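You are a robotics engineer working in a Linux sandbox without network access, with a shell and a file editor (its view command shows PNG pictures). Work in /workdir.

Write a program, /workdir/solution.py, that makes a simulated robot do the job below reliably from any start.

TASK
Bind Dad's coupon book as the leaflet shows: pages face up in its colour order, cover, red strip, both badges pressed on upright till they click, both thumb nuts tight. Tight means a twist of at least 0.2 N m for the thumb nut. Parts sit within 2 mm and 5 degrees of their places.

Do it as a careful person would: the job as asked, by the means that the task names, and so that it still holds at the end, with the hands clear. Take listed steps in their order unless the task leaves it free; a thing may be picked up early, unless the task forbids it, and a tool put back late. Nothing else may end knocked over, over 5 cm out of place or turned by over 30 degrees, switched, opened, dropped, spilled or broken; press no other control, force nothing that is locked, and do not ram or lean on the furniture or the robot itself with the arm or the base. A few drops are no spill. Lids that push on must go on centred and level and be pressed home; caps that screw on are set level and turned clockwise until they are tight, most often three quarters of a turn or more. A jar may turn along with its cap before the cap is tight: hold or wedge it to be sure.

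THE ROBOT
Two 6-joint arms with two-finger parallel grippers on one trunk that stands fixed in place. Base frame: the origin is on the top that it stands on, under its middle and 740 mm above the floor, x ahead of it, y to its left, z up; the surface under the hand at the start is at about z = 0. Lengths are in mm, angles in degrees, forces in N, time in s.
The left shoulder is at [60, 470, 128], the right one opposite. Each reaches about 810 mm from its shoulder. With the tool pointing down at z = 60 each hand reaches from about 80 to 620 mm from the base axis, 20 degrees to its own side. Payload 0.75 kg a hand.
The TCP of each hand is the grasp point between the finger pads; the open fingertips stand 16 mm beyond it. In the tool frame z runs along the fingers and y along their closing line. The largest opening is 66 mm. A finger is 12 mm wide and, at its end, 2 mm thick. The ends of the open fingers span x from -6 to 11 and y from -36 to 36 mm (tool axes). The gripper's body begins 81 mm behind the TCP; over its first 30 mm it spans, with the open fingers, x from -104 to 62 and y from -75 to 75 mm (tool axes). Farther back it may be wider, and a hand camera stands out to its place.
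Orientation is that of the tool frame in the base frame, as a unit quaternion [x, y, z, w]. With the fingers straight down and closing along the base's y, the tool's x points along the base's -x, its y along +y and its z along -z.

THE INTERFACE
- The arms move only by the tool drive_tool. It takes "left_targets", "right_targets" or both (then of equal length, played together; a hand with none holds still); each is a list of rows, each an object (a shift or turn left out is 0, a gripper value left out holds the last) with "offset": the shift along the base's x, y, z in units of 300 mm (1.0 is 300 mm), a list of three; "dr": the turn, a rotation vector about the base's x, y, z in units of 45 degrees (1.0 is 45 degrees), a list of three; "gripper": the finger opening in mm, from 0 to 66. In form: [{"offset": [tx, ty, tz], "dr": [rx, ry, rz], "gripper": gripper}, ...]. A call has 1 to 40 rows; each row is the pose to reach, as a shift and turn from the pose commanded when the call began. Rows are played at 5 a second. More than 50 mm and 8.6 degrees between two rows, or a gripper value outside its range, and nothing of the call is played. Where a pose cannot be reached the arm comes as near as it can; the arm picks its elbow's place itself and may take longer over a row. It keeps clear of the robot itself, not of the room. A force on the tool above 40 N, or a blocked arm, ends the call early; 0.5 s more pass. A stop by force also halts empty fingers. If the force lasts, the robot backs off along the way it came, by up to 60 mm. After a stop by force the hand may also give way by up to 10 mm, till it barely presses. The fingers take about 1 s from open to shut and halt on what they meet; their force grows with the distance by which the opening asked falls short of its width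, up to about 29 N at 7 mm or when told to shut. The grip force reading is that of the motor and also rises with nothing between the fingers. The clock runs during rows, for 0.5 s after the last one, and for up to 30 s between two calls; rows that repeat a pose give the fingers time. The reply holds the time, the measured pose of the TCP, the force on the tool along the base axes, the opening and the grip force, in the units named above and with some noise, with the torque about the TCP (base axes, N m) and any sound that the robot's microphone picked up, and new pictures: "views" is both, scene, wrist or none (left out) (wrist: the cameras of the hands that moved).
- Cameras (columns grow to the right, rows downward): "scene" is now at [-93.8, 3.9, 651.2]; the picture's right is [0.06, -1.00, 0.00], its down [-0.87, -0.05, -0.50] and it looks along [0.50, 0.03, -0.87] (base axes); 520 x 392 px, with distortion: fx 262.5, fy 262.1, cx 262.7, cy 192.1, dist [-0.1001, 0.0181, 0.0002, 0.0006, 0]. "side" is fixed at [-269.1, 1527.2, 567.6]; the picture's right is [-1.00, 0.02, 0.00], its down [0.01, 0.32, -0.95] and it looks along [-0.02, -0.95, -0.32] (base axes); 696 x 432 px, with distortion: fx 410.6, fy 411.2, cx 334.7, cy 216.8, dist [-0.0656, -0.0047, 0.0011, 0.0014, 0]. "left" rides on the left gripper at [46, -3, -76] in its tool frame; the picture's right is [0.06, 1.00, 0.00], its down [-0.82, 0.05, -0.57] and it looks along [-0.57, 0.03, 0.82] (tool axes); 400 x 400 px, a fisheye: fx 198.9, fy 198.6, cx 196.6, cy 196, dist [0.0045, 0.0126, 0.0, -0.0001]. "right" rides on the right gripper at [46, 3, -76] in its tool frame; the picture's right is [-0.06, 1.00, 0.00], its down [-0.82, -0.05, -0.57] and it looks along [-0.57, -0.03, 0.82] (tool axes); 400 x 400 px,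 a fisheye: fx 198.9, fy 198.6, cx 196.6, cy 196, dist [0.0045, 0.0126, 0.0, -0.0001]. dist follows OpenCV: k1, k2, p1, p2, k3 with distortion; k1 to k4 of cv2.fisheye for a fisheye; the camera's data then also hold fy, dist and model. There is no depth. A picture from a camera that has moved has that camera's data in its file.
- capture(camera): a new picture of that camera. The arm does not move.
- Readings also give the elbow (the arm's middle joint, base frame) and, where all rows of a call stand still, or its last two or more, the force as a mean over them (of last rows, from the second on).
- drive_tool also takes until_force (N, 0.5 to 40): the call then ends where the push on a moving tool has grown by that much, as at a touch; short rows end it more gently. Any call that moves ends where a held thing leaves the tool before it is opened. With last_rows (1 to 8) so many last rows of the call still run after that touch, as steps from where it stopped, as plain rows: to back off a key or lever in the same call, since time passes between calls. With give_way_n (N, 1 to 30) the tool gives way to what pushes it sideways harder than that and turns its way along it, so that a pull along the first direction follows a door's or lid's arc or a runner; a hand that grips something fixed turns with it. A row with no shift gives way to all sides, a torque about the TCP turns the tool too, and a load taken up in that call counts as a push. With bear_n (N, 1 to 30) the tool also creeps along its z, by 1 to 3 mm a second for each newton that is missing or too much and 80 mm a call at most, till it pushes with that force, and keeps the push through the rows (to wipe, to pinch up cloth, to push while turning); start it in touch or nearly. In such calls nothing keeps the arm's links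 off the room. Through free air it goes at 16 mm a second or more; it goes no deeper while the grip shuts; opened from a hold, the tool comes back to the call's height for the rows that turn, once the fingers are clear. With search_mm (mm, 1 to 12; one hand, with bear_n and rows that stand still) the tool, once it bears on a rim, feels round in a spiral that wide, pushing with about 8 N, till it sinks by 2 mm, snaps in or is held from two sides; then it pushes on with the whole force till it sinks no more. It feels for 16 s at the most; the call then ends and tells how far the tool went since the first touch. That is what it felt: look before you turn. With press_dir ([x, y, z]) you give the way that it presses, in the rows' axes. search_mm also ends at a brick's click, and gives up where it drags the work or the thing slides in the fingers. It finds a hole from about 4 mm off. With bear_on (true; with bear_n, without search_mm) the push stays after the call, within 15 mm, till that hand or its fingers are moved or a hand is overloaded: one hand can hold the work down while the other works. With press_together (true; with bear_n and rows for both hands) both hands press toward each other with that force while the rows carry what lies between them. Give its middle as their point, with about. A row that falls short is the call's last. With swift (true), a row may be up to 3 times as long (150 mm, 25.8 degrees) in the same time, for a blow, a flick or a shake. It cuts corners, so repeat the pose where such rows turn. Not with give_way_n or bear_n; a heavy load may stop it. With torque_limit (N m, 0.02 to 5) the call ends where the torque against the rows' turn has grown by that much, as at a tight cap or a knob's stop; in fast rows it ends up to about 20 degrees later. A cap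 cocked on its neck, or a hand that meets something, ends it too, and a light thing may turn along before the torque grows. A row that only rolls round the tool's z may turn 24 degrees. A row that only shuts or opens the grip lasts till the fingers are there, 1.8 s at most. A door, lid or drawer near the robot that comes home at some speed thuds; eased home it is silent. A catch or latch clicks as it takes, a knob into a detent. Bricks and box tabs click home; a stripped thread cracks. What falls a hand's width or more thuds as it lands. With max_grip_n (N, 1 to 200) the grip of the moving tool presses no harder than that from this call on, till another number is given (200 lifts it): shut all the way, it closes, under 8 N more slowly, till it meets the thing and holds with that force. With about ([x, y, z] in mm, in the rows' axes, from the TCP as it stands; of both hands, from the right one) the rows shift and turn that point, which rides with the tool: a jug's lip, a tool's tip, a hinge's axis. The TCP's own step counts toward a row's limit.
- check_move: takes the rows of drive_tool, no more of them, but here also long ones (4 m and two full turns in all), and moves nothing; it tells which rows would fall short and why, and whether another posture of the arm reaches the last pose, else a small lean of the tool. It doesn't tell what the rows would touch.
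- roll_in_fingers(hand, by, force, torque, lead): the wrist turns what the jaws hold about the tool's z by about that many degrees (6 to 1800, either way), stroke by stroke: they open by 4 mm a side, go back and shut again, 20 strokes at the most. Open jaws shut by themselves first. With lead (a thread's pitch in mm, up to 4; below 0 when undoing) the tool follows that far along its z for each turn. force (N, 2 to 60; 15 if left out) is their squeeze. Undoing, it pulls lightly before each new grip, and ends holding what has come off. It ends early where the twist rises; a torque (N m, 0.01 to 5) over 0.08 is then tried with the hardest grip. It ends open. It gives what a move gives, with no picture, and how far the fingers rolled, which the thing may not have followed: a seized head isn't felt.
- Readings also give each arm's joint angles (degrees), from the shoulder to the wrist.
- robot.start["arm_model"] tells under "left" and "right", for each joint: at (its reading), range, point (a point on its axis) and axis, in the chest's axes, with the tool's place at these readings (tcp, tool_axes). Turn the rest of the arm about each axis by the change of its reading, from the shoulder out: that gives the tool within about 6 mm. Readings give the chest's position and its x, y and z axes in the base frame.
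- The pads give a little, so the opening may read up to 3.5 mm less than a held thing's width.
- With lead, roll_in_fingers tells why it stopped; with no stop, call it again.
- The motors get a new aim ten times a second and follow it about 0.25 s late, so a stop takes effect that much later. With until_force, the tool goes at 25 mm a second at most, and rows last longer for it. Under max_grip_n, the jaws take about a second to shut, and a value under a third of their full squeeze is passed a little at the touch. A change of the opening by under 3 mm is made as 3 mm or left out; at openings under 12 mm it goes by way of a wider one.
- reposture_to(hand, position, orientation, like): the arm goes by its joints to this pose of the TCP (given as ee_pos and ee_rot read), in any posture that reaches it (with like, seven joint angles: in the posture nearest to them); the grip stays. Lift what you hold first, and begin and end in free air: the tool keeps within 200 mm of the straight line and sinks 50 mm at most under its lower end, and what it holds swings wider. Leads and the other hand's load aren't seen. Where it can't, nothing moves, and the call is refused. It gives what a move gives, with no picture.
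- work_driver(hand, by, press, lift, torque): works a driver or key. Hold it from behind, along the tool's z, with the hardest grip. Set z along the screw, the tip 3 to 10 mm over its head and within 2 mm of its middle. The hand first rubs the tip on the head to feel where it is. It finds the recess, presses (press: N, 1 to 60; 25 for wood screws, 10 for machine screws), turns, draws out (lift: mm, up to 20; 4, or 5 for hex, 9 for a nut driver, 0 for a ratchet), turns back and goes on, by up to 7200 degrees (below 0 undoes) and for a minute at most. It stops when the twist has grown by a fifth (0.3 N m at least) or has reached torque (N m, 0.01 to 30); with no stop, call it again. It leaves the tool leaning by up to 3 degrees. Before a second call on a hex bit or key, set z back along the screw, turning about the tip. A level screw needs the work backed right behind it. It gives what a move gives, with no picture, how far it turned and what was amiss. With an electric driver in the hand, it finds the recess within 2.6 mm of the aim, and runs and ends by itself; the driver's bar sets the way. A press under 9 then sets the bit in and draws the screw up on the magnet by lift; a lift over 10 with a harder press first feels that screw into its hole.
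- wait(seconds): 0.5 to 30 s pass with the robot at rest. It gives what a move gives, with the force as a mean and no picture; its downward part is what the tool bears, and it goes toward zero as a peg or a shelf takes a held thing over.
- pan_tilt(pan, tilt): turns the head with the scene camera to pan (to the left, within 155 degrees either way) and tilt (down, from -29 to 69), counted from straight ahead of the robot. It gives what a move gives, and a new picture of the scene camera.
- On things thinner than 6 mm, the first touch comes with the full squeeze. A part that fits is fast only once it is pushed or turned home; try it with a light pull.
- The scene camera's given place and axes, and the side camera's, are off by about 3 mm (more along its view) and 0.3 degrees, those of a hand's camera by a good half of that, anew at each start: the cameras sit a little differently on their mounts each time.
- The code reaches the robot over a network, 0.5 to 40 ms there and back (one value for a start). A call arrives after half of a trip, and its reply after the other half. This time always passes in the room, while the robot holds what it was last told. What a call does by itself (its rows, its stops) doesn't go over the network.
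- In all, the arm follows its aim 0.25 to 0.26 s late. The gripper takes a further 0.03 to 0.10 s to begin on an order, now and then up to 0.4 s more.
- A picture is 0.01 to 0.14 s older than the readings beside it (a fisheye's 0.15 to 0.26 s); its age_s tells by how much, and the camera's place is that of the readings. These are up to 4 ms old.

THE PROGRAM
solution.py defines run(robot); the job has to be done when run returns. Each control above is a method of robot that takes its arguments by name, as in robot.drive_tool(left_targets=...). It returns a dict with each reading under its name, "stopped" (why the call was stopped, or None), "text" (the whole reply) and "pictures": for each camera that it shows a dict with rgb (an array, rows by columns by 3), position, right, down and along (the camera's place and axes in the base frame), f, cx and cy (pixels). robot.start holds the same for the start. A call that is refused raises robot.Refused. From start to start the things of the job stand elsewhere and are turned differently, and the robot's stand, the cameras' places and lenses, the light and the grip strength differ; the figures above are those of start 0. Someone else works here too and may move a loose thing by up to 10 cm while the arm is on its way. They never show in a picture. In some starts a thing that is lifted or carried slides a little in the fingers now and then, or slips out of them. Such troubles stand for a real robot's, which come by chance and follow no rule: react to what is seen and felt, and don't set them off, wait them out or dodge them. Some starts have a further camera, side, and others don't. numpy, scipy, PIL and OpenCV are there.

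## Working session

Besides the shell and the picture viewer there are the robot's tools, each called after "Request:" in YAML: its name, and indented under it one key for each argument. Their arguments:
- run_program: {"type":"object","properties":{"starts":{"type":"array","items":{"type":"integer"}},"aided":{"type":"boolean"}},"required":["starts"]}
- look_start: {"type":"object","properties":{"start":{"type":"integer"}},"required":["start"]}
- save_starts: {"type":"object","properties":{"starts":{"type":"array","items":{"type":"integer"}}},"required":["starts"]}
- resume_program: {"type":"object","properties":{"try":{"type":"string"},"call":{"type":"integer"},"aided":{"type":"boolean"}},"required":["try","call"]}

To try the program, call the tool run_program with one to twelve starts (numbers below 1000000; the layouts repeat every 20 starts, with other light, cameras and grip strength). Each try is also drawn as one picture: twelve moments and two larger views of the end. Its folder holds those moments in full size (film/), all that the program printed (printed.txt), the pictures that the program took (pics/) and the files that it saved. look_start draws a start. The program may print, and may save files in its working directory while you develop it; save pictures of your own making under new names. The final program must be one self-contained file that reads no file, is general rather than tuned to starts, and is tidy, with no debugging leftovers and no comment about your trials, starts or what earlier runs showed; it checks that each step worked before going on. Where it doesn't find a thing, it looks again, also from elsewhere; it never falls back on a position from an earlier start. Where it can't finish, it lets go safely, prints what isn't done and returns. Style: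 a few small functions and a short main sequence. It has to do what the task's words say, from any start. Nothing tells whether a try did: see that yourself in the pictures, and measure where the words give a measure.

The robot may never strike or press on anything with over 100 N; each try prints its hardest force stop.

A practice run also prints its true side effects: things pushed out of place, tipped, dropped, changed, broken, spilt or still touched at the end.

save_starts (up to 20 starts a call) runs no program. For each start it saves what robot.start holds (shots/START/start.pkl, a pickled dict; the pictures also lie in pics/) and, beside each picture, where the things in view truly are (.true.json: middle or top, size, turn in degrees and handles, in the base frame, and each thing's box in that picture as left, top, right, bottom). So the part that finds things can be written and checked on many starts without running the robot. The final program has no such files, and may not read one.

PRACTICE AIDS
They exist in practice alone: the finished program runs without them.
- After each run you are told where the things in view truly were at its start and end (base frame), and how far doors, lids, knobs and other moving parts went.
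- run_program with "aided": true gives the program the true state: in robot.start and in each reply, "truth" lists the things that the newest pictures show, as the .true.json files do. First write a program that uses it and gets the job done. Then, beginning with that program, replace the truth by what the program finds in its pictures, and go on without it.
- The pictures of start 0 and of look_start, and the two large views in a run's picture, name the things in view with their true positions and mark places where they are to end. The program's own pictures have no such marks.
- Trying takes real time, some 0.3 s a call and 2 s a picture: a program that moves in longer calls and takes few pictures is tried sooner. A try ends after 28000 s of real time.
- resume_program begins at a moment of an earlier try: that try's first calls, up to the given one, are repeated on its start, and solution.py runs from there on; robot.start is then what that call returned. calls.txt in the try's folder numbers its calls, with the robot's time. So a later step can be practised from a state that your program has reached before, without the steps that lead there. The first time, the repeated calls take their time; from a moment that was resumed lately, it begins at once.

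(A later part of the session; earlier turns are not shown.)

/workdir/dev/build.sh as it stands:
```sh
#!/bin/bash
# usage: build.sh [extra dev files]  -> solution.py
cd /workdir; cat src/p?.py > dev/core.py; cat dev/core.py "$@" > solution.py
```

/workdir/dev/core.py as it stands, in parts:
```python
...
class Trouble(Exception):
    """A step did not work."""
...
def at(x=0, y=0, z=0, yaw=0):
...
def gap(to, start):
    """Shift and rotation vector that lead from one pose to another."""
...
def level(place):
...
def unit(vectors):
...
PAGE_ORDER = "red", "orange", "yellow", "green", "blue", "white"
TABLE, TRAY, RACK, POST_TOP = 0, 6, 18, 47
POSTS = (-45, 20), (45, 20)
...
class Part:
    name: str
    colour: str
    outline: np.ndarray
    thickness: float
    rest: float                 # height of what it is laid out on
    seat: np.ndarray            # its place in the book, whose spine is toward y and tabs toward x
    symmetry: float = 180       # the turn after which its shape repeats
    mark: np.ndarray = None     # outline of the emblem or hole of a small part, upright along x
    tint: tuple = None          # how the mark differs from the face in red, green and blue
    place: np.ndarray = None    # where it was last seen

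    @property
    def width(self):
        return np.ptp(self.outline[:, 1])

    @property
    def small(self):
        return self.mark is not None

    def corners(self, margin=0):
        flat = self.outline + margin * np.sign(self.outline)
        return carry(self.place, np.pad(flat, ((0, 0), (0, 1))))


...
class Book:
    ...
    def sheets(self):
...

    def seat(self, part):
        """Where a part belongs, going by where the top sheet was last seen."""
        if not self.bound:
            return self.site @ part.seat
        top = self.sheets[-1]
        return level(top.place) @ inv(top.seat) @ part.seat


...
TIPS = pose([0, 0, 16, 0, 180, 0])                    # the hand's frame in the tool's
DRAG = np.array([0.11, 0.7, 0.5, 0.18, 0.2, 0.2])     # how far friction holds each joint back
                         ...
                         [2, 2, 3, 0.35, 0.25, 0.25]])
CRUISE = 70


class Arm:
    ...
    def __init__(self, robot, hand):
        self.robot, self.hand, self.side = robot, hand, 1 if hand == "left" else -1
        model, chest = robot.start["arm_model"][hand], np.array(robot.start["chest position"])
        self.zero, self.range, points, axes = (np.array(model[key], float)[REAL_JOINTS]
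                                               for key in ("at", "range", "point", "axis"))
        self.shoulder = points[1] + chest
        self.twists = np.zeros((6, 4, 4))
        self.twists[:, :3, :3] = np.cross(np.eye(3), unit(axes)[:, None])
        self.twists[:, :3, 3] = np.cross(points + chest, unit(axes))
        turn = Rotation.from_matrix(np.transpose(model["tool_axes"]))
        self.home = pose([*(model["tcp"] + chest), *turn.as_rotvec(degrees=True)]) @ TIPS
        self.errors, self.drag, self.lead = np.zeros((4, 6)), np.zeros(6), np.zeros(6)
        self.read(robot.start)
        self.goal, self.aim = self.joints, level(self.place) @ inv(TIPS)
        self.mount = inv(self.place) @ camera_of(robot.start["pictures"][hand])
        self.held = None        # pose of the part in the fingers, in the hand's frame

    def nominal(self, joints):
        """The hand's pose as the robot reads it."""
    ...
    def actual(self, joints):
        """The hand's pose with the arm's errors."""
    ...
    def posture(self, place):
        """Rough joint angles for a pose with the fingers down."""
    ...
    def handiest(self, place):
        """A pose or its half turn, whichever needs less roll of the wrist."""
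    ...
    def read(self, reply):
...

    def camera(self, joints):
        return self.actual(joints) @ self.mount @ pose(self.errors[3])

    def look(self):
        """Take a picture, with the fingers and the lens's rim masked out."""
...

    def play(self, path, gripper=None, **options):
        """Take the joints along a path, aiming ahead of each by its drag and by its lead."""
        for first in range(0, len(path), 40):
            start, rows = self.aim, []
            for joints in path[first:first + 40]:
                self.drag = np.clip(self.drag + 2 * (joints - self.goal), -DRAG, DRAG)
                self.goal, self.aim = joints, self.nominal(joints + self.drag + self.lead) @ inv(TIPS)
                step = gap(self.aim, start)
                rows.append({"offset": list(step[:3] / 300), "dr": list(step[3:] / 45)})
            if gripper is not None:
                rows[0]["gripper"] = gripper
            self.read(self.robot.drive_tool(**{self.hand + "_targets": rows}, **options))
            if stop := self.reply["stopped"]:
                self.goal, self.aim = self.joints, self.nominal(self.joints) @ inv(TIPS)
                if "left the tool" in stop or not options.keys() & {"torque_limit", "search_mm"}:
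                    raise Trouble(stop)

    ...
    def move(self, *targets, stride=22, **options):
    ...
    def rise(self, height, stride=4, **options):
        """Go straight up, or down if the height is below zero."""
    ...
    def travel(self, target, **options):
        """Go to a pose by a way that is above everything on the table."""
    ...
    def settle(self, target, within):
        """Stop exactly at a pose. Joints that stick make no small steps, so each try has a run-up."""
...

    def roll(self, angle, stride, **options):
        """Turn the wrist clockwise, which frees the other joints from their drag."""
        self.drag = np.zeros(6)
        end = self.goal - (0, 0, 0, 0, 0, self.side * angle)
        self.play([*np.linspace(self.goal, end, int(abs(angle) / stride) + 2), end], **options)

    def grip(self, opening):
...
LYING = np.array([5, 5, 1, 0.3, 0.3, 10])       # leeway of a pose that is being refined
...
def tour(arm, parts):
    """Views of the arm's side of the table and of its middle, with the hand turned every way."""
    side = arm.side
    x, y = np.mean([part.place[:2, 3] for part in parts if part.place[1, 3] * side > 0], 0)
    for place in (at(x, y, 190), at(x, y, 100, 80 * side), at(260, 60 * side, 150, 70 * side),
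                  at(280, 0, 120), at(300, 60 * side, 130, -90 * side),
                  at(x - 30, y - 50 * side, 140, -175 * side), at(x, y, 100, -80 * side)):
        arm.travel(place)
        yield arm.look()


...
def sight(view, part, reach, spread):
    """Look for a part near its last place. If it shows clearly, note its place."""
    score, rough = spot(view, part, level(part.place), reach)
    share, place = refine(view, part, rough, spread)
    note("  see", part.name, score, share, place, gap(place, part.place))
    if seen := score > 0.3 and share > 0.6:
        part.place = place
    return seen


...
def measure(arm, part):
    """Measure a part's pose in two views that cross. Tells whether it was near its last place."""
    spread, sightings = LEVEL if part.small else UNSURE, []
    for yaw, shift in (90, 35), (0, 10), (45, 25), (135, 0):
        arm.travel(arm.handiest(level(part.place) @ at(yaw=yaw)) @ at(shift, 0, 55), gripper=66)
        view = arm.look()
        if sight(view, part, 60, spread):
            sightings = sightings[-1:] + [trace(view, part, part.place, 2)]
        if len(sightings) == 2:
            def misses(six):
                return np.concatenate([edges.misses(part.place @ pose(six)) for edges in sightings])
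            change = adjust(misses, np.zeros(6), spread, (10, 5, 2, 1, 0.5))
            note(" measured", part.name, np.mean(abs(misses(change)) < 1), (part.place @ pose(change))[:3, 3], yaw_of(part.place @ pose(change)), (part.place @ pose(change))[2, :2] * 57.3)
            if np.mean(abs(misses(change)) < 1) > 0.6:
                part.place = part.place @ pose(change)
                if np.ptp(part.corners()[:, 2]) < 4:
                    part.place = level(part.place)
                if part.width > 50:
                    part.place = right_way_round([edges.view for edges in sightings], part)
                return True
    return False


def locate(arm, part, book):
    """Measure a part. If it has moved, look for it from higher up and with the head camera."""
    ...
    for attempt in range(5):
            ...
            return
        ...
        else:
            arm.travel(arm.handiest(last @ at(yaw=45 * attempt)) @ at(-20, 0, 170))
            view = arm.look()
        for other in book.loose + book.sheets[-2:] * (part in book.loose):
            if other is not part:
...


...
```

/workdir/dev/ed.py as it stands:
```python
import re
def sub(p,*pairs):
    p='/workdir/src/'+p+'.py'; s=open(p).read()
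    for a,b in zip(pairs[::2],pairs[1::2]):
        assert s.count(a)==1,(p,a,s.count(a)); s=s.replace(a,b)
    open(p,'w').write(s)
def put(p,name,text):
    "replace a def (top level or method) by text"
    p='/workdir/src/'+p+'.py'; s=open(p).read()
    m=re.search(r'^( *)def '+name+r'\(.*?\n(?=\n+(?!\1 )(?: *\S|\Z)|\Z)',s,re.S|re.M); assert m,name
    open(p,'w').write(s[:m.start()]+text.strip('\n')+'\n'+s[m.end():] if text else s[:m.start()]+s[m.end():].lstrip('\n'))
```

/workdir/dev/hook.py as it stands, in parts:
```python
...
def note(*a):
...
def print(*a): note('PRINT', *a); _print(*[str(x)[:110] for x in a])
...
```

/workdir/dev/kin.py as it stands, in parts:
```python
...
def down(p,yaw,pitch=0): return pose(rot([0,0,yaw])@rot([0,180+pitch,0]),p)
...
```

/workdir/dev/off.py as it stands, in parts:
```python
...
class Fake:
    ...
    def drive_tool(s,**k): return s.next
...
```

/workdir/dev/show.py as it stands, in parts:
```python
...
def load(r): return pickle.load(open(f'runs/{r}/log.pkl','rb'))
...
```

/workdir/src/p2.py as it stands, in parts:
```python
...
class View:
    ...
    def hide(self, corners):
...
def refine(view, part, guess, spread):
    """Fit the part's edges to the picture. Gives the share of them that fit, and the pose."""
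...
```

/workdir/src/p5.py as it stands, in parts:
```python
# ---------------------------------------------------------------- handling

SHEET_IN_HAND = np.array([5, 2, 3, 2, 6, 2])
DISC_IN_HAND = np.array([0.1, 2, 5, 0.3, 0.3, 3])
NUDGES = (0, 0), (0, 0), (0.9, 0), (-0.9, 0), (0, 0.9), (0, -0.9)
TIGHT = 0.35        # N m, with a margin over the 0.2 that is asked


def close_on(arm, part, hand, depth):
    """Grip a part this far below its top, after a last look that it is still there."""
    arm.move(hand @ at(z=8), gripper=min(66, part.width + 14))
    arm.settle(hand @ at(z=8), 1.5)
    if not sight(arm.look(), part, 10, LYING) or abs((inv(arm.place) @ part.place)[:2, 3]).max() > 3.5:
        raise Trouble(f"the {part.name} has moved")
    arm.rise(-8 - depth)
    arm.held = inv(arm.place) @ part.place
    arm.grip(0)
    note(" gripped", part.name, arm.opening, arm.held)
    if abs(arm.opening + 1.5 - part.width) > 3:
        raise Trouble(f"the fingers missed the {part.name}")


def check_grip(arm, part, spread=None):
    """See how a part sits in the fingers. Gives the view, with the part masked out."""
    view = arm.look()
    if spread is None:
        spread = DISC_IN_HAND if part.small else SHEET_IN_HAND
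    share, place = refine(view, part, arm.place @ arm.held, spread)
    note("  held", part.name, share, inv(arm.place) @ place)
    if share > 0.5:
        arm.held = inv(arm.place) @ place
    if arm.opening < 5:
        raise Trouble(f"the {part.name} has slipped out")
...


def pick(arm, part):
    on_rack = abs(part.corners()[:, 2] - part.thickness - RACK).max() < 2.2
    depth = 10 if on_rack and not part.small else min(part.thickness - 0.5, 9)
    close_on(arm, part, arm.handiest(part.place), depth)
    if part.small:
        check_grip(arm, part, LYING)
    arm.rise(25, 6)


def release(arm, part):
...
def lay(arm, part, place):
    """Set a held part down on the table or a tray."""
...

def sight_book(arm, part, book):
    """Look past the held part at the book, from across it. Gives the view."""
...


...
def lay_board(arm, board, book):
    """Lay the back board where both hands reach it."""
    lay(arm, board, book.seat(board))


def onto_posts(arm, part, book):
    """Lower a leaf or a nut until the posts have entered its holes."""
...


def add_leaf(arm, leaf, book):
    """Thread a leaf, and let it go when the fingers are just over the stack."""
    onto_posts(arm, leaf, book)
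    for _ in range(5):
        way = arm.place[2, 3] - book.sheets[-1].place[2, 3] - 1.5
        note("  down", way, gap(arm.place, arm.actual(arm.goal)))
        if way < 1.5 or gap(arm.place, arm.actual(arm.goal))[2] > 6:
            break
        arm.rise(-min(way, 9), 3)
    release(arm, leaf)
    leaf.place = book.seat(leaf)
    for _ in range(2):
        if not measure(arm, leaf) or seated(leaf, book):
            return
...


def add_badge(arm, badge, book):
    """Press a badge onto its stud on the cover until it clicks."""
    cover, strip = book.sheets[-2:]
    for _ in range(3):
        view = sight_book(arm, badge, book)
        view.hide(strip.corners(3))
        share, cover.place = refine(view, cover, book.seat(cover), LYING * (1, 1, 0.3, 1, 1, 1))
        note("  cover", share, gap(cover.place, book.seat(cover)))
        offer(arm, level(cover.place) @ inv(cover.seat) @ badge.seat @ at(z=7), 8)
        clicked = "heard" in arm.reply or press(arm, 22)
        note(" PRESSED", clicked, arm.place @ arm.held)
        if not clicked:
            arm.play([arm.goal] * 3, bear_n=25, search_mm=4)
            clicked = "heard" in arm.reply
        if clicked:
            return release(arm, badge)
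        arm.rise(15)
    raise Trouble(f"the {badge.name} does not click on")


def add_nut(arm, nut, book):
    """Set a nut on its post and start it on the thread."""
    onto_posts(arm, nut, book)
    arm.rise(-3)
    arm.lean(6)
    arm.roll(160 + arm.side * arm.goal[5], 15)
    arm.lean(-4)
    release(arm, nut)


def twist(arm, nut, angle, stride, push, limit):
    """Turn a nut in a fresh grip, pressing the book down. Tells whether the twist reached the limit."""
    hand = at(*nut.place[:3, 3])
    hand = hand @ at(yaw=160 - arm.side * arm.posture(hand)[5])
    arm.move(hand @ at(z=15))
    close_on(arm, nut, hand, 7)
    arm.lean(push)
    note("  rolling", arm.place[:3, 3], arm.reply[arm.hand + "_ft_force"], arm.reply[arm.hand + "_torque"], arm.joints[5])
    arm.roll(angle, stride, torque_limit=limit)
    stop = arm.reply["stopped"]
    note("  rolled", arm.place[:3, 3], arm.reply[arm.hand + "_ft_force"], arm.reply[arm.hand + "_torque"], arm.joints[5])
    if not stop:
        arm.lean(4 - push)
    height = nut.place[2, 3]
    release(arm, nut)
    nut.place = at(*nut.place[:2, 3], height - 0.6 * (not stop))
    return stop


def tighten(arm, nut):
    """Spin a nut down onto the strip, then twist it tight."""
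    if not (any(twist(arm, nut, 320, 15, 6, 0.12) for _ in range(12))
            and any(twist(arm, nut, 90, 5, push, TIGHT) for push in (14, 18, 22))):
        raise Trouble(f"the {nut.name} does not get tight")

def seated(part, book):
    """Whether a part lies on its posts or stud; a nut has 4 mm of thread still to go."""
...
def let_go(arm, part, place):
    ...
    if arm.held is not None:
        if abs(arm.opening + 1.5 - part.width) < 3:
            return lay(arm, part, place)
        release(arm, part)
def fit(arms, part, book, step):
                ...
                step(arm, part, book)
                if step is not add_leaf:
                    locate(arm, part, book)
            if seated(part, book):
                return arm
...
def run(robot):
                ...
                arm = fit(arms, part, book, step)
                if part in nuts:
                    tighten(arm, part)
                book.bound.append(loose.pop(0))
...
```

```bash
cd /workdir; mkdir -p old; cp -r src old/src_025; PYTHONPATH=$PYTHONPATH:dev python3 - <<'EOF'
from ed import *
import pickle
S,L,M=pickle.load(open('runs/025_start9/log.pkl','rb'))
print(repr(L[480][2]['heard']))
sub('p1','TABLE, TRAY, RACK, POST_TOP = 0, 6, 18, 47','TABLE, TRAY, RACK, STUD_TOP, POST_TOP = 0, 6, 18, 33, 47',
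'''    def seat(self, part):
        """Where a part belongs, going by where the top sheet was last seen."""
        if not self.bound:
            return self.site @ part.seat
        top = self.sheets[-1]
        return level(top.place) @ inv(top.seat) @ part.seat
''','''    def under(self, part):
        return next(sheet for sheet in self.sheets if sheet.seat[2, 3] == part.seat[2, 3] - part.thickness)

    def seat(self, part, sheet=None):
        """Where a part belongs, going by where a sheet, or else the top one, was last seen."""
        if not self.bound:
            return self.site @ part.seat
        sheet = sheet or self.sheets[-1]
        return level(sheet.place) @ inv(sheet.seat) @ part.seat
''',
'''    place: np.ndarray = None    # where it was last seen
''','''    place: np.ndarray = None    # where it was last seen
    clicked: bool = False
''')
sub('p3','CRUISE = 70\n','CRUISE, REACH = 70, (170, 550)\nSTIFFNESS = 0.8     # N for each mm by which the hand is held off its aim\n',
"        self.held = None        # pose of the part in the fingers, in the hand's frame\n",
"        self.held = None        # pose of the part in the fingers, in the hand's frame\n        self.clicks = 0\n",
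'''    def camera(self, joints):''','''    @property
    def push(self):
        return self.reply[self.hand + "_ft_force"][2]

    def camera(self, joints):''',
'''    def play(self, path,''','''    def look_from(self, place, **options):
        """Take a picture from a pose, or from as near to it as the arm reaches."""
        out = (place[:3, 3] - self.shoulder)[:2]
        self.travel(at(*unit(out) * np.clip(norm(out), *REACH) - out) @ place, **options)
        return self.look()

    def play(self, path,''')
put('p3','play','''
    def play(self, path, gripper=None, moving=True, **options):
        """Take the joints along a path, aiming ahead of each by its drag and by its lead."""
        for first in range(0, len(path), 40):
            start, rows = self.aim, []
            for joints in path[first:first + 40]:
                self.drag = np.clip(self.drag + 2 * moving * (joints - self.goal), -DRAG, DRAG)
                self.goal, self.aim = joints, self.nominal(joints + self.drag + self.lead) @ inv(TIPS)
                step = gap(self.aim, start)
                rows.append({"offset": list(step[:3] / 300), "dr": list(step[3:] / 45)})
            if gripper is not None:
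                rows[0]["gripper"] = gripper
            self.read(self.robot.drive_tool(**{self.hand + "_targets": rows}, **options))
            self.clicks += any(word in str(self.reply.get("heard")) for word in ("snap", "click"))
            if stop := self.reply["stopped"]:
                self.goal, self.aim = self.joints, self.nominal(self.joints) @ inv(TIPS)
                if "torque_limit" in options and "torque" in stop:
                    return
                raise Trouble(stop)
''')
put('p3','lean','''
    def sink(self, height):
        """Go straight down to a height, or until something holds the hand up."""
        for _ in range(6):
            way = self.place[2, 3] - height
            if way < 1.5 or gap(self.place, self.actual(self.goal))[2] > 7:
                return
            self.rise(-min(way, 10), 3)

    def bear(self, force):
        """Press straight down with a force, by aiming beyond the touch the way the joints give."""
        for _ in range(4):
            depth = (force - self.push) / STIFFNESS
            note("   bear", force, self.reply[self.hand + "_ft_force"], self.place[:3, 3])
            if abs(depth) < 2.5:
                return
            heights = self.actual(self.joints + np.eye(7, 6, -1) / 1e3)[:, 2, 3]
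            slope = (heights[1:] - heights[0]) * 1e3
            end = self.goal - depth * slope / (slope @ slope)
            self.play(np.linspace(self.goal, end, int(abs(depth) / 4) + 2), moving=False)
''')
put('p3','roll','''
    def roll(self, angle, stride, **options):
        """Turn the wrist clockwise."""
        end = self.goal - (0, 0, 0, 0, 0, self.side * angle)
        self.play([*np.linspace(self.goal, end, int(abs(angle) / stride) + 2), end], **options)
''')
sub('p4','score > 0.3 and','score > 0.15 and',
'''        arm.travel(place)
        yield arm.look()
''','''        yield arm.look_from(place)
''',
'''        arm.travel(arm.handiest(level(part.place) @ at(yaw=yaw)) @ at(shift, 0, 55), gripper=66)
        view = arm.look()
''','''        view = arm.look_from(arm.handiest(level(part.place) @ at(yaw=yaw)) @ at(shift, 0, 55), gripper=66)
''',
'''            arm.travel(arm.handiest(last @ at(yaw=45 * attempt)) @ at(-20, 0, 170))
            view = arm.look()
''','''            view = arm.look_from(arm.handiest(last @ at(yaw=45 * attempt)) @ at(-20, 0, 170))
''')
s=open('src/p5.py').read()
head='''# ---------------------------------------------------------------- handling

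SHEET_IN_HAND = np.array([5, 2, 3, 2, 6, 2])
DISC_IN_HAND = np.array([0.1, 2, 5, 0.3, 0.3, 3])
STACKED = LYING * (1, 1, 0.3, 1, 1, 1)
NUDGES = (0, 0), (0, 0), (0.9, 0), (-0.9, 0), (0, 0.9), (0, -0.9)
RESTING, TOUCHING = 3, 11       # N, as read with the joints' friction
TIGHT = 0.35                    # N m, with a margin over the 0.2 that is asked


def close_on(arm, part, hand, depth):
    """Grip a part this far below its top, after a last look at where it is."""
    arm.move(hand @ at(z=10), gripper=min(66, part.width + 14))
    before = part.place
    if not sight(arm.look(), part, 10, LYING) or norm(gap(part.place, before)[:2]) > 8:
        raise Trouble(f"the {part.name} has moved")
    arm.settle(at(*gap(part.place, before)[:2], 8) @ hand, 1.2)
    arm.sink(part.place[2, 3] - depth)
    if arm.push > TOUCHING:
        arm.bear(RESTING)
    arm.held = inv(arm.place) @ part.place
    arm.grip(0)
    note(" gripped", part.name, arm.opening, arm.held)
    if not holds(arm, part):
        raise Trouble(f"the fingers missed the {part.name}")


def holds(arm, part):
    return abs(arm.opening + 1.5 - part.width) < 3


'''
open('src/p5.py','w').write(head+s[s.index('def check_grip'):])
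put('p5','pick','''
def pick(arm, part):
    on_rack = abs(part.corners()[:, 2] - part.thickness - RACK).max() < 2.2
    close_on(arm, part, arm.handiest(part.place), 9 if on_rack and not part.small else 3 + part.thickness / 3)
    if part.small:
        check_grip(arm, part, LYING)
    arm.rise(25, 6)
''')
put('p5','sight_book','''
def sight_seat(arm, part, book):
    """Look past the held part at the book, from across it. Gives the part's seat."""
    top, base = book.sheets[-1], book.under(part)
    arm.travel(arm.handiest(book.seat(top) @ inv(top.seat) @ at(z=66, yaw=90)) @ at(30))
    view = check_grip(arm, part)
    if not sight(view, top, 10, STACKED):
        raise Trouble("the book has moved")
    if base is not top:
        view.hide(top.corners(3))
        share, base.place = refine(view, base, book.seat(base), STACKED)
        note("  base", share, gap(base.place, book.seat(base)))
    return book.seat(part, base)
''')
put('p5','offer','''
def thread(arm, part, book, tip):
    """Lower the held part until the posts or the stud, which end at this height, have entered it."""
    for nudge in NUDGES:
        seat = sight_seat(arm, part, book)
        if part.colour == "brass":
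            seat, arm.held = arm.handiest(seat), at(*arm.held[:3, 3])
        perched = seat @ at(*nudge, tip + part.thickness - part.seat[2, 3])
        arm.move(at(z=13) @ perched @ inv(arm.held))
        arm.settle(at(z=1.5) @ perched @ inv(arm.held), 0.5)
        arm.rise(-8.5, 3)
        if part.small:
            arm.bear(TOUCHING)
        check_grip(arm, part)
        _, _, height, _, _, yaw = gap(part.place, perched)
        note(" PROBE", part.name, gap(part.place, perched))
        if height < max(-5, seat[2, 3] - perched[2, 3] + 2) and abs(yaw) < 3:
            return
        arm.rise(20)
    raise Trouble(f"the {part.name} does not go on")
''')
put('p5','press','''
def press(arm, place, force):
    """Press on a place with the shut fingers. Tells whether it clicked."""
    place, clicks = arm.handiest(level(place)), arm.clicks
    arm.travel(place @ at(z=20), gripper=0)
    arm.settle(place @ at(z=6), 1.2)
    arm.sink(place[2, 3])
    arm.bear(force)
    arm.bear(RESTING)
    arm.rise(30, 6)
    return arm.clicks > clicks
''')
put('p5','onto_posts','')
put('p5','add_leaf','''
def add_leaf(arm, leaf, book):
    """Thread a leaf and let it go just over the stack. If it hangs on the posts, press it down."""
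    thread(arm, leaf, book, POST_TOP)
    arm.sink(book.sheets[-1].place[2, 3] + 1.5)
    release(arm, leaf)
    for _ in range(3):
        leaf.place = book.seat(leaf)
        locate(arm, leaf, book)
        if seated(leaf, book) or norm(gap(leaf.place, book.seat(leaf))[:2]) > 7:
            return
        press(arm, leaf.place @ inv(leaf.seat) @ at(0, 18, leaf.seat[2, 3]), TOUCHING)
''')
put('p5','add_badge','''
def add_badge(arm, badge, book):
    """Set a badge upright on its stud, and press it on."""
    clicks = arm.clicks
    thread(arm, badge, book, STUD_TOP)
    for force in 17, 23, 28:
        if arm.clicks == clicks:
            arm.bear(force)
    badge.clicked = arm.clicks > clicks
    note(" PRESSED", badge.clicked, arm.place @ arm.held)
    arm.bear(RESTING)
    release(arm, badge)
    locate(arm, badge, book)


def click_home(arm, badge):
    """Press on a badge that has not clicked yet."""
    if not (badge.clicked or any(press(arm, badge.place, force) for force in (30, 34, 36))):
        raise Trouble(f"the {badge.name} does not click")
''')
put('p5','add_nut','''
def add_nut(arm, nut, book):
    """Set a nut on its post and start it on the thread."""
    thread(arm, nut, book, POST_TOP)
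    arm.roll(160 + arm.side * arm.goal[5], 15)
    arm.bear(RESTING)
    release(arm, nut)
    locate(arm, nut, book)
''')
put('p5','twist','''
def twist(arm, nut, angle, stride, push, limit):
    """Turn a nut in a fresh grip, pressing the book down. Tells whether the twist reached the limit."""
    hand = at(*nut.place[:3, 3])
    hand = hand @ at(yaw=160 - arm.side * arm.posture(hand)[5])
    arm.move(hand @ at(z=15))
    close_on(arm, nut, hand, 7)
    arm.bear(push)
    note("  rolling", arm.place[:3, 3], arm.reply[arm.hand + "_ft_force"], arm.reply[arm.hand + "_torque"], arm.joints[5])
    arm.roll(angle, stride, torque_limit=limit)
    stop = arm.reply["stopped"]
    note("  rolled", arm.place[:3, 3], arm.reply[arm.hand + "_ft_force"], arm.reply[arm.hand + "_torque"], arm.joints[5])
    arm.bear(RESTING)
    height = nut.place[2, 3]
    release(arm, nut)
    nut.place = at(*nut.place[:2, 3], height - 0.6 * (not stop))
    return stop
''')
sub('p5','twist(arm, nut, 320, 15, 6, 0.12)','twist(arm, nut, 320, 15, 10, 0.12)','(14, 18, 22)','(15, 18, 22)',
'''    lay(arm, board, book.seat(board))
''','''    lay(arm, board, book.seat(board))
    locate(arm, board, book)
''',
'''                if step is not add_leaf:
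                    locate(arm, part, book)
''','',
'if abs(arm.opening + 1.5 - part.width) < 3:\n            return lay','if holds(arm, part):\n            return lay',
'''                if part in nuts:
''','''                if part in badges:
                    click_home(arm, part)
                if part in nuts:
''')
EOF
python3 dev/resume.py 025_start9 11; python3 -c "import solution"
```

```text
'snap'
resume at call 521
```

```bash
cd /workdir; PYTHONPATH=$PYTHONPATH:dev python3 - <<'EOF'
from ed import *
put('p3','sink','''
    def sink(self, height):
        """Go straight down to a height, or until something holds the hand up."""
        lags = []
        while (way := self.place[2, 3] - height) > 1.5:
            lags.append(gap(self.place, self.actual(self.goal))[2])
            note("   sink", way, lags[-1], self.push)
            if lags[-1] > lags[0] + 4.5:
                return
            self.rise(-min(way, 14), 3)
''')
sub('p5','''        arm.move(at(z=13) @ perched @ inv(arm.held))
        arm.settle(at(z=1.5) @ perched @ inv(arm.held), 0.5)
        arm.rise(-8.5, 3)
        if part.small:
            arm.bear(TOUCHING)
''','''        hand = perched @ inv(arm.held)
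        arm.move(at(z=13) @ hand)
        arm.settle(at(z=1.5) @ hand, 0.5)
        arm.sink(hand[2, 3] - 7.5)
''',
'''    arm.roll(160 + arm''','''    arm.sink(book.sheets[-1].place[2, 3] + 3)
    arm.roll(160 + arm''')
EOF
python3 dev/resume.py 025_start9 11; python3 -c "import solution"
```

```text
resume at call 521
```

Request:
resume_program:
  try: "025_start9"
  call: 521
  aided: true

```text
start 9: the program ran to its end; ended at 1985 s after 397 calls; force stops 0; side effects: none; picture: runs/026_start9/film.png
truly, at the start (base frame, mm): book back board middle [321.0, 70.0, 23.0], turned -154.0 degrees; coupon page middle [355.0, 364.0, 20.0], turned -90.0 degrees; coupon page middle [391.0, 225.0, 20.0], turned 0.0 degrees; coupon page middle [445.0, -331.0, 20.0], turned -90.0 degrees; coupon page middle [265.0, 364.0, 20.0], turned -90.0 degrees; coupon page middle [265.0, -331.0, 20.0], turned -90.0 degrees; coupon page middle [445.0, 364.0, 20.0], turned -90.0 degrees; book front board middle [355.0, -325.0, 22.0], turned -90.0 degrees; spine strip middle [355.0, -218.0, 21.0], turned 0.0 degrees; star badge middle [255.0, 225.0, 11.0], turned -90.0 degrees; thumb nut middle [179.0, -251.0, 7.0], turned 107.0 degrees; heart badge middle [455.0, -167.0, 11.0], turned -90.0 degrees; thumb nut middle [350.0, -167.0, 13.0], turned -90.0 degrees; cover tray middle [355.0, -280.0, 9.0], turned -90.0 degrees; page tray middle [355.0, 320.0, 9.0], turned -90.0 degrees; coupon book leaflet middle [615.0, 20.0, 133.0], turned -90.0 degrees
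truly, at the end (base frame, mm): book back board middle [356.0, -40.0, 23.0], turned 3.0 degrees; coupon page middle [355.0, -39.0, 9.0], turned 3.0 degrees; coupon page middle [356.0, -40.0, 12.0], turned 2.0 degrees; coupon page middle [355.0, -41.0, 15.0], turned 3.0 degrees; coupon page middle [356.0, -41.0, 18.0], turned 3.0 degrees; coupon page middle [356.0, -40.0, 21.0], turned 3.0 degrees; coupon page middle [355.0, -41.0, 24.0], turned 3.0 degrees; book front board middle [349.0, -41.0, 30.0], turned 3.0 degrees; spine strip middle [349.0, -21.0, 31.0], turned 3.0 degrees; star badge middle [296.0, -55.0, 34.0], turned 2.0 degrees; thumb nut middle [304.0, -22.0, 41.0], turned -78.0 degrees; heart badge middle [404.0, -50.0, 34.0], turned 4.0 degrees; thumb nut middle [394.0, -18.0, 41.0], turned -100.0 degrees; page tray middle [355.0, 320.0, 9.0], turned -90.0 degrees; cover tray middle [355.0, -280.0, 9.0], turned -90.0 degrees; red t-shirt middle [629.0, 410.0, 35.0], its own corners (two of the hem, then the upper outer ends) [[548.0, 415.0, 2.0], [624.0, 433.0, 1.0], [645.0, 312.0, 1.0], [568.0, 483.0, 3.0]], the middle of its top edge [721.0, 357.0, 2.0], 17% lying open
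second thumb nut: the book has moved
The book is bound.
```

```bash
cd /workdir; grep -v -E "settle|sink|bear|  see" runs/026_start9/notes.txt | cut -c1-220 | head -120
```

```text
0 CHECKPOINT 11
0 ===== first thumb nut right 1156.7
4  measured first thumb nut 0.99 [ 175.82 -251.72   12.39] -0.66 [0.   0.01]
4  SEATED? first thumb nut [-105.7  -242.03  -36.16   -0.     -0.   -178.73]
13  gripped first thumb nut 23.1 [-1.35  0.04  8.02  0.08  0.07  0.2 ]
14   held first thumb nut 0.93 [ 0.88  0.06  8.23  0.07  0.05 -0.06]
17   held first thumb nut 0.93 [ 0.88  0.11  8.05  0.07  0.05 -0.07]
27   held first thumb nut 0.93 [ 0.88  0.07  8.15  0.01 -0.01 -0.  ]
27  PROBE first thumb nut [ 0.54 -0.65 -7.49 -0.12  0.    0.06]
37  measured first thumb nut 0.98 [281.9   -6.95  53.78] -95.5 [0.   0.01]
37  SEATED? first thumb nut [ 0.05  0.63  5.2   0.    0.   86.61]
46  gripped first thumb nut 23.1 [ 0.98 -0.85  6.89 -0.13 -0.36 38.75]
47   rolling [283.75  -7.21  46.14] [-1.1, -1.9, 9.4] [0.11, 0.16, -0.04] -159.69
48   rolled [282.96  -7.21  44.92] [-2.3, -6.3, 6.7] [0.38, 0.05, 0.0] 160.37
60  gripped first thumb nut 23.2 [  1.21   0.45   7.39  -0.16  -0.19 132.42]
61   rolling [283.9   -7.49  44.86] [0.9, 2.7, 9.2] [0.01, 0.19, -0.01] -159.87
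62   rolled [283.08  -7.91  43.21] [2.1, 4.3, 7.9] [-0.17, 0.13, 0.06] 160.34
74  gripped first thumb nut 23.1 [  0.47  -0.79   7.49  -0.02   0.12 135.06]
75   rolling [283.63 -11.09  43.8 ] [-1.0, -2.0, 11.3] [0.2, 0.1, -0.02] -159.32
76   rolled [283.71 -10.17  42.4 ] [-0.1, -0.5, 8.9] [0.16, 0.03, 0.01] 160.46
88  gripped first thumb nut 23.1 [  0.75   0.37   7.44  -0.45  -0.04 134.96]
89   rolling [283.73 -10.43  42.51] [-2.4, -5.7, 11.3] [0.42, -0.09, -0.04] -159.77
90   rolled [283.48 -10.74  41.19] [-3.3, -6.8, 8.6] [0.47, 0.03, 0.0] 160.63
102  gripped first thumb nut 23.2 [  1.33  -0.46   8.02  -0.17  -0.03 135.72]
104   rolling [284.78 -11.05  42.3 ] [1.8, 2.6, 10.1] [-0.05, 0.11, -0.01] -159.32
105   rolled [284.2  -11.09  41.2 ] [-4.5, -10.6, 4.4] [0.33, -0.06, 0.05] 160.42
117  gripped first thumb nut 23.0 [  0.05   0.08   7.3   -0.46  -0.18 134.94]
121   rolling [283.3  -14.56  39.47] [-3.5, -6.9, 7.1] [0.54, -0.02, -0.06] -159.53
122   rolled [284.08 -16.41  38.67] [-4.3, -8.9, 7.0] [0.24, 0.1, 0.04] 160.4
135  gripped first thumb nut 23.0 [ -0.73   0.42   6.81   0.12  -0.02 135.82]
137   rolling [283.89 -15.48  42.18] [0.3, 0.9, 8.7] [-0.3, 0.02, 0.01] -159.24
138 STOPPED stopped in row 14 (right hand): the torque grew by the amount asked; the commanded pose is now the measured one
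138   rolled [284.37 -15.58  41.71] [-3.6, -6.8, -1.2] [0.3, -0.17, -0.14] 12.99
150  gripped first thumb nut 23.7 [ -0.61   0.09   5.61   0.13   0.26 136.99]
151   rolling [283.6  -16.55  42.76] [-1.9, -2.5, 14.4] [0.25, 0.06, 0.13] -160.38
152   rolled [292.53 -17.05  42.42] [7.1, 8.0, 14.2] [0.14, -0.08, 0.32] -72.13
163  gripped first thumb nut 23.2 [ -0.58   0.39   7.73   0.27   0.26 136.77]
164   rolling [290.88 -18.38  39.41] [3.7, 7.2, 19.9] [-0.19, 0.27, 0.1] -160.27
165   rolled [299.5  -24.31  37.28] [6.8, 5.7, 20.2] [-0.6, 0.24, 0.33] -71.93
176  gripped first thumb nut 23.2 [ -0.11   0.88   7.2    0.07  -0.19 137.99]
180   rolling [299.25 -25.48  37.04] [6.8, 11.3, 27.6] [-0.39, 0.1, 0.01] -160.31
181 STOPPED stopped in row 4 (right hand): the torque grew by the amount asked; the commanded pose is now the measured one
181   rolled [299.47 -25.91  37.03] [-2.1, -3.7, 1.0] [0.27, -0.2, -0.03] -155.98
185 CHECKPOINT 12
185 ===== second thumb nut right 1554.8
189  measured second thumb nut 0.97 [ 347.18 -166.2    20.24] -2.31 [0.01 0.  ]
189  SEATED? second thumb nut [ 155.26 -161.94  -28.34    0.      0.    179.81]
197  gripped second thumb nut 24.8 [ 0.13  1.14  7.72 -0.05 -0.22 -0.84]
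198   held second thumb nut 1.0 [ 0.36  0.03  7.92 -0.05 -0.24 -0.54]
201   held second thumb nut 1.0 [ 0.36  0.05  7.9  -0.04 -0.24 -0.51]
201 PRINT second thumb nut: the book has moved
203   held second thumb nut 0.87 [ 0.36  0.09  8.   -0.04 -0.24 -0.51]
206 ===== second thumb nut right 1595.8
212  measured strip 0.46 [343.06 -17.23  32.21] -169.2 [8.98 1.8 ]
214  measured strip 0.48 [362.58 -12.57  32.18] -174.52 [-19.42  -3.44]
216 SEARCH strip 0.38 [346.89 -21.92  11.     0.     0.     9.  ]
220  measured strip 0.41 [359.36 -13.07  27.96] 11.58 [-5.76  1.84]
222  measured strip 0.83 [343.37 -16.82  35.59] 10.98 [0.6  1.43]
226  measured second thumb nut 0.99 [ 344.67 -166.68   19.85] -3.14 [0. 0.]
226  SEATED? second thumb nut [ -42.88 -158.44  -29.74    0.      0.    -14.12]
235  gripped second thumb nut 24.6 [ 0.32  1.03  7.48  0.08 -0.   -0.39]
236   held second thumb nut 1.0 [ 1.56  0.01  7.74  0.07 -0.02 -0.63]
239   held second thumb nut 1.0 [ 1.55  0.03  7.74  0.08 -0.02 -0.65]
247   held second thumb nut 0.97 [ 1.55 -0.03  8.12  0.01 -0.01  0.01]
247  PROBE second thumb nut [ 1.57 -1.02 -7.28  0.15 -0.16  0.36]
258  measured second thumb nut 0.99 [388.87 -10.3   55.71] -108.56 [ 0.01 -0.  ]
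258  SEATED? second thumb nut [   1.03   -1.68    6.     -0.     -0.   -119.79]
267  gripped second thumb nut 23.0 [-0.03 -0.04  6.99  0.19 -0.27 36.95]
270   rolling [389.44 -10.32  48.12] [1.4, 2.2, 10.2] [0.14, 0.13, -0.04] -159.43
271   rolled [388.75 -11.26  46.42] [10.4, 13.5, 13.7] [-0.19, 0.27, 0.05] 159.94
286  gripped second thumb nut 23.1 [  0.29  -0.2    6.27  -0.75  -0.72 144.3 ]
290   rolling [389.42 -11.94  47.08] [8.9, 13.2, 17.4] [-0.3, 0.16, -0.03] -159.38
291   rolled [389.18 -11.37  45.39] [9.0, 12.3, 15.7] [-0.23, 0.25, 0.08] 160.23
304  gripped second thumb nut 23.0 [ -0.43  -0.28   6.99  -0.16  -0.73 146.  ]
305   rolling [390.6  -13.31  45.98] [6.2, 6.8, 10.2] [-0.15, 0.13, 0.01] -159.18
306   rolled [390.21 -12.76  44.7 ] [6.2, 8.5, 11.4] [-0.12, 0.16, -0.02] 160.21
318  gripped second thumb nut 23.0 [ -0.32   0.08   5.99  -0.31  -0.71 145.25]
321   rolling [390.08 -13.55  46.19] [1.7, 3.5, 9.7] [0.1, 0.01, -0.03] -159.48
322   rolled [389.93 -13.94  44.98] [5.6, 6.7, 10.8] [-0.06, 0.19, 0.02] 160.43
334  gripped second thumb nut 23.0 [ -0.12   0.09   6.09  -0.62  -0.72 145.67]
338   rolling [390.31 -13.44  46.08] [4.5, 5.2, 10.8] [-0.19, 0.22, -0.03] -159.2
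339   rolled [390.27 -13.38  44.68] [-6.8, -8.2, 5.9] [0.36, -0.08, 0.05] 160.33
354  gripped second thumb nut 23.0 [ -0.29  -0.15   8.94  -0.31  -0.55 145.33]
355   rolling [390.69 -13.88  42.68] [-5.3, -5.8, 8.3] [0.25, 0.1, -0.01] -159.42
356   rolled [390.67 -14.04  41.07] [1.1, 3.2, 9.2] [0.24, -0.01, 0.02] 160.53
371  gripped second thumb nut 23.1 [ -0.07   0.28   7.76  -0.31  -0.71 145.51]
375   rolling [391.25 -13.74  42.68] [0.1, 1.7, 8.4] [0.03, 0.06, 0.01] -159.43
376 STOPPED stopped in row 15 (right hand): the torque grew by the amount asked; the commanded pose is now the measured one
376   rolled [390.87 -15.31  41.93] [8.0, 10.2, 2.1] [-0.11, 0.2, -0.14] 20.97
387  gripped second thumb nut 23.0 [ -1.44   0.06   6.04  -0.     0.2  145.52]
388   rolling [390.29 -15.56  44.87] [4.7, 7.2, 13.5] [-0.05, 0.03, 0.01] -159.54
389 STOPPED stopped in row 7 (right hand): the torque grew by the amount asked; the commanded pose is now the measured one
389   rolled [389.87 -15.08  44.28] [-6.5, -8.5, -0.2] [0.32, -0.1, -0.05] -136.53
395 PRINT The book is bound.
```

```bash
cd /workdir; python3 - <<'EOF'
import pickle
S,L,M=pickle.load(open('runs/026_start9/log.pkl','rb'))
last=None
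for i in list(range(27,186))+list(range(247,396)):
    n,kw,r=L[i-1]; h='right'
    T=r.get('truth',[])
    b=[(t['centre'],t['yaw'],t['tilt']) for t in T if 'strip' in t['name']]; nut=[(t['centre'],t['yaw']) for t in T if 'nut' in t['name'] and t['centre'][2]>30]
    if 'torque_limit' in kw or 'torque_limit' in L[i][1] or 'torque_limit' in L[i-2][1] and i>130 or i<33:
        print(i,'ROLL' if 'torque_limit' in kw else '',r[h+'_ft_force'],r[h+'_torque'][2],r[h+'_joint angles'][6],r[h+'_opening'],b,nut)
EOF
```

```text
27  [0.9, 2.3, 4.3] -0.04 67.0 23.1 [([241.0, -7.0, 31.0], 178.0, 0)] [([285.0, -9.0, 47.0], 112.0)]
28  [1.6, 5.2, 15.8] -0.01 66.9 23.1 [([241.0, -6.0, 31.0], 178.0, 0)] [([285.0, -9.0, 45.0], 112.0)]
29  [-5.8, -11.7, 9.8] 0.07 160.1 23.0 [([241.0, -6.0, 31.0], 178.0, 0)] [([286.0, -8.0, 45.0], 19.0)]
30  [-1.3, -2.9, 5.2] 0.03 160.3 23.0 [([241.0, -6.0, 31.0], 178.0, 0)] [([286.0, -8.0, 45.0], 18.0)]
31  [0.0, 1.1, 4.6] 0.0 160.3 23.0 [([241.0, -6.0, 31.0], 178.0, 0)] [([286.0, -8.0, 45.0], 18.0)]
32  [-2.2, -5.0, -1.5] 0.05 160.3 36.0 [([241.0, -6.0, 31.0], 178.0, 0)] [([286.0, -8.0, 45.0], 18.0)]
47  [-1.1, -1.9, 9.4] -0.04 -159.6 23.1 [([242.0, -6.0, 31.0], 178.0, 0)] [([286.0, -9.0, 45.0], 19.0)]
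48 ROLL [-2.3, -6.3, 6.7] 0.0 160.3 23.0 [([242.0, -7.0, 31.0], 177.0, 0)] [([287.0, -9.0, 45.0], 61.0)]
61  [0.9, 2.7, 9.2] -0.01 -159.7 23.2 [([242.0, -7.0, 31.0], 177.0, 0)] [([286.0, -9.0, 45.0], 62.0)]
62 ROLL [2.1, 4.3, 7.9] 0.06 160.3 23.0 [([242.0, -7.0, 31.0], 177.0, 0)] [([287.0, -10.0, 44.0], 106.0)]
75  [-1.0, -2.0, 11.3] -0.02 -159.3 23.1 [([242.0, -9.0, 31.0], 176.0, 0)] [([287.0, -12.0, 44.0], 110.0)]
76 ROLL [-0.1, -0.5, 8.9] 0.01 160.5 23.0 [([243.0, -8.0, 31.0], 176.0, 0)] [([287.0, -12.0, 43.0], 151.0)]
89  [-2.4, -5.7, 11.3] -0.04 -159.8 23.1 [([242.0, -8.0, 31.0], 176.0, 0)] [([287.0, -12.0, 43.0], 155.0)]
90 ROLL [-3.3, -6.8, 8.6] 0.0 160.5 23.0 [([242.0, -8.0, 31.0], 176.0, 0)] [([287.0, -12.0, 42.0], -164.0)]
104  [1.8, 2.6, 10.1] -0.01 -159.4 23.2 [([243.0, -9.0, 31.0], 176.0, 0)] [([287.0, -13.0, 42.0], -163.0)]
105 ROLL [-4.5, -10.6, 4.4] 0.05 160.5 23.0 [([243.0, -9.0, 31.0], 175.0, 0)] [([288.0, -14.0, 42.0], -120.0)]
121  [-3.5, -6.9, 7.1] -0.06 -159.6 23.0 [([244.0, -10.0, 31.0], 175.0, 0)] [([288.0, -14.0, 42.0], -113.0)]
122 ROLL [-4.3, -8.9, 7.0] 0.04 160.5 23.0 [([244.0, -11.0, 31.0], 174.0, 0)] [([288.0, -16.0, 41.0], -73.0)]
137  [0.3, 0.9, 8.7] 0.01 -159.2 23.0 [([244.0, -11.0, 31.0], 174.0, 0)] [([288.0, -16.0, 41.0], -69.0)]
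138 ROLL [-3.6, -6.8, -1.2] -0.14 13.0 23.0 [([243.0, -13.0, 31.0], 175.0, 0)] [([288.0, -17.0, 41.0], 118.0)]
139  [-2.4, -4.6, 7.8] 0.0 12.7 23.0 [([244.0, -13.0, 31.0], 176.0, 0)] [([288.0, -17.0, 41.0], 119.0)]
151  [-1.9, -2.5, 14.4] 0.13 -160.3 23.5 [([244.0, -13.0, 31.0], 175.0, 0)] [([288.0, -17.0, 41.0], 118.0)]
152 ROLL [7.1, 8.0, 14.2] 0.32 -72.1 23.4 [([286.0, 25.0, 31.0], 105.0, 0)] [([296.0, -18.0, 41.0], 28.0)]
153  [6.5, 6.9, 4.5] 0.22 -71.3 23.4 [([285.0, 25.0, 31.0], 104.0, 0)] [([295.0, -18.0, 41.0], 27.0)]
164  [3.7, 7.2, 19.9] 0.1 -160.2 23.2 [([286.0, 25.0, 31.0], 102.0, 0)] [([295.0, -19.0, 41.0], 25.0)]
165 ROLL [6.8, 5.7, 20.2] 0.33 -71.9 23.4 [([346.0, -13.0, 31.0], 17.0, 0)] [([304.0, -26.0, 41.0], -64.0)]
166  [-1.1, -6.4, 1.8] 0.24 -71.4 23.4 [([346.0, -13.0, 31.0], 17.0, 0)] [([303.0, -25.0, 41.0], -64.0)]
180  [6.8, 11.3, 27.6] 0.01 -160.2 23.2 [([346.0, -16.0, 31.0], 14.0, 0)] [([303.0, -26.0, 41.0], -67.0)]
181 ROLL [-2.1, -3.7, 1.0] -0.03 -156.0 23.2 [([346.0, -19.0, 31.0], 11.0, 0)] [([303.0, -27.0, 41.0], -70.0)]
182  [3.5, 6.1, 9.9] 0.09 -156.2 23.2 [([346.0, -19.0, 31.0], 11.0, 0)] [([303.0, -27.0, 41.0], -70.0)]
270  [1.4, 2.2, 10.2] -0.04 -159.4 23.0 [([348.0, -20.0, 31.0], 10.0, 0)] [([304.0, -27.0, 41.0], -71.0), ([393.0, -12.0, 45.0], -169.0)]
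271 ROLL [10.4, 13.5, 13.7] 0.05 160.0 23.1 [([347.0, -21.0, 31.0], 10.0, 0)] [([303.0, -28.0, 41.0], -72.0), ([392.0, -13.0, 44.0], -128.0)]
272  [-5.5, -8.3, 0.1] 0.02 160.3 23.0 [([347.0, -21.0, 31.0], 10.0, 0)] [([303.0, -28.0, 41.0], -72.0), ([392.0, -13.0, 45.0], -128.0)]
290  [8.9, 13.2, 17.4] -0.03 -159.3 23.1 [([347.0, -22.0, 31.0], 9.0, 0)] [([303.0, -28.0, 41.0], -72.0), ([392.0, -14.0, 44.0], -125.0)]
291 ROLL [9.0, 12.3, 15.7] 0.08 160.2 23.0 [([347.0, -22.0, 31.0], 9.0, 0)] [([303.0, -28.0, 41.0], -72.0), ([392.0, -14.0, 44.0], -83.0)]
292  [9.3, 13.4, 8.5] 0.03 160.5 23.0 [([347.0, -22.0, 31.0], 9.0, 0)] [([303.0, -28.0, 41.0], -72.0), ([392.0, -14.0, 44.0], -84.0)]
305  [6.2, 6.8, 10.2] 0.01 -159.2 23.0 [([348.0, -22.0, 31.0], 9.0, 0)] [([304.0, -28.0, 41.0], -73.0), ([393.0, -15.0, 44.0], -80.0)]
306 ROLL [6.2, 8.5, 11.4] -0.02 160.2 23.0 [([348.0, -22.0, 31.0], 8.0, 0)] [([304.0, -28.0, 41.0], -73.0), ([393.0, -15.0, 43.0], -39.0)]
307  [3.5, 3.6, 3.4] 0.05 160.6 23.0 [([348.0, -22.0, 31.0], 8.0, 0)] [([304.0, -28.0, 41.0], -73.0), ([393.0, -15.0, 43.0], -39.0)]
321  [1.7, 3.5, 9.7] -0.03 -159.5 23.0 [([349.0, -22.0, 31.0], 8.0, 0)] [([304.0, -28.0, 41.0], -73.0), ([394.0, -15.0, 43.0], -33.0)]
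322 ROLL [5.6, 6.7, 10.8] 0.02 160.5 23.0 [([348.0, -22.0, 31.0], 8.0, 0)] [([304.0, -28.0, 41.0], -73.0), ([393.0, -15.0, 42.0], 6.0)]
323  [5.2, 7.2, 4.9] -0.04 160.5 23.0 [([348.0, -22.0, 31.0], 8.0, 0)] [([304.0, -28.0, 41.0], -73.0), ([393.0, -15.0, 42.0], 6.0)]
338  [4.5, 5.2, 10.8] -0.03 -159.2 23.0 [([348.0, -22.0, 31.0], 8.0, 0)] [([304.0, -28.0, 41.0], -73.0), ([393.0, -15.0, 42.0], 10.0)]
339 ROLL [-6.8, -8.2, 5.9] 0.05 160.4 23.0 [([348.0, -22.0, 31.0], 8.0, 0)] [([304.0, -28.0, 41.0], -73.0), ([393.0, -15.0, 42.0], 51.0)]
340  [11.6, 15.4, 10.2] 0.03 160.5 23.0 [([348.0, -22.0, 31.0], 8.0, 0)] [([304.0, -28.0, 41.0], -73.0), ([393.0, -15.0, 42.0], 51.0)]
355  [-5.3, -5.8, 8.3] -0.01 -159.4 23.0 [([349.0, -22.0, 31.0], 8.0, 0)] [([305.0, -28.0, 41.0], -73.0), ([394.0, -16.0, 42.0], 56.0)]
356 ROLL [1.1, 3.2, 9.2] 0.02 160.5 23.0 [([349.0, -22.0, 31.0], 8.0, 0)] [([305.0, -28.0, 41.0], -73.0), ([394.0, -16.0, 41.0], 96.0)]
357  [3.6, 4.0, 7.4] 0.02 160.7 23.0 [([349.0, -22.0, 31.0], 8.0, 0)] [([305.0, -28.0, 41.0], -73.0), ([394.0, -16.0, 41.0], 96.0)]
375  [0.1, 1.7, 8.4] 0.01 -159.4 23.0 [([349.0, -22.0, 31.0], 8.0, 0)] [([305.0, -28.0, 41.0], -73.0), ([394.0, -16.0, 41.0], 100.0)]
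376 ROLL [8.0, 10.2, 2.1] -0.14 21.0 23.0 [([349.0, -23.0, 31.0], 8.0, 0)] [([305.0, -29.0, 41.0], -73.0), ([394.0, -17.0, 41.0], -79.0)]
377  [13.1, 20.5, 3.1] 0.0 20.1 35.8 [([349.0, -23.0, 31.0], 8.0, 0)] [([305.0, -29.0, 41.0], -73.0), ([394.0, -17.0, 41.0], -79.0)]
388  [4.7, 7.2, 13.5] 0.01 -159.5 23.0 [([349.0, -23.0, 31.0], 8.0, 0)] [([305.0, -29.0, 41.0], -73.0), ([395.0, -17.0, 41.0], -79.0)]
389 ROLL [-6.5, -8.5, -0.2] -0.05 -136.6 23.1 [([349.0, -20.0, 31.0], 4.0, 0)] [([304.0, -22.0, 41.0], -77.0), ([394.0, -17.0, 41.0], -99.0)]
390  [9.7, 15.0, 9.0] 0.15 -136.5 23.1 [([349.0, -20.0, 31.0], 4.0, 0)] [([304.0, -22.0, 41.0], -78.0), ([394.0, -17.0, 41.0], -100.0)]
```

```bash
cd /workdir; ls runs/026_start9/film | head -20; ls dev; python3 - <<'EOF'
import cv2,numpy as np,glob
a=cv2.imread('start0/pics/000_side.png'); b=cv2.imread('start0/pics/000_scene.png')
print(a.shape,b.shape)
a=cv2.resize(a[60:260,90:330],None,fx=3.5,fy=3.5,interpolation=cv2.INTER_CUBIC); b=cv2.resize(b[0:280,60:400],None,fx=2.5,fy=2.5,interpolation=cv2.INTER_CUBIC)
cv2.imwrite('v/a.png',np.hstack([a,b]))
EOF
```

```text
00_0s.png
01_65s.png
02_121s.png
03_197s.png
04_314s.png
05_479s.png
06_664s.png
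07_863s.png
08_1066s.png
09_1323s.png
10_1628s.png
11_1985s.png
E.pkl
M.pkl
a1.py
a10.py
a11.py
a2.py
a3.pkl
a3.py
a4.py
a5.py
a6.py
a7.py
a8.py
a9.py
aim.py
arm0.py
b1.py
ba.pkl
build.sh
cal0.pkl
cal1.pkl
cal2.pkl
cal3.pkl
core.py
e1.py
e2.py
e3.py
ed.py
hook.py
kin.py
meas.pkl
mont.py
off.py
old
p2_old.py
replay.py
resume.py
sheet.py
show.py
st.py
state.py
t1.py
t10.py
t11.py
t12.py
t13.py
t14.py
t15.py
t16.py
t17.py
t18.py
t19.py
t2.py
t20.py
t21.py
t22.py
t3.py
t4.py
t5.py
t6.py
t7.py
t8.py
t9.py
tr.py
v2.py
vis.py
x1.py
x2.py
x3.py
x4.py
x5.py
x6.py
x7.py
x8.py
x9.py
(432, 696, 3) (392, 520, 3)
```

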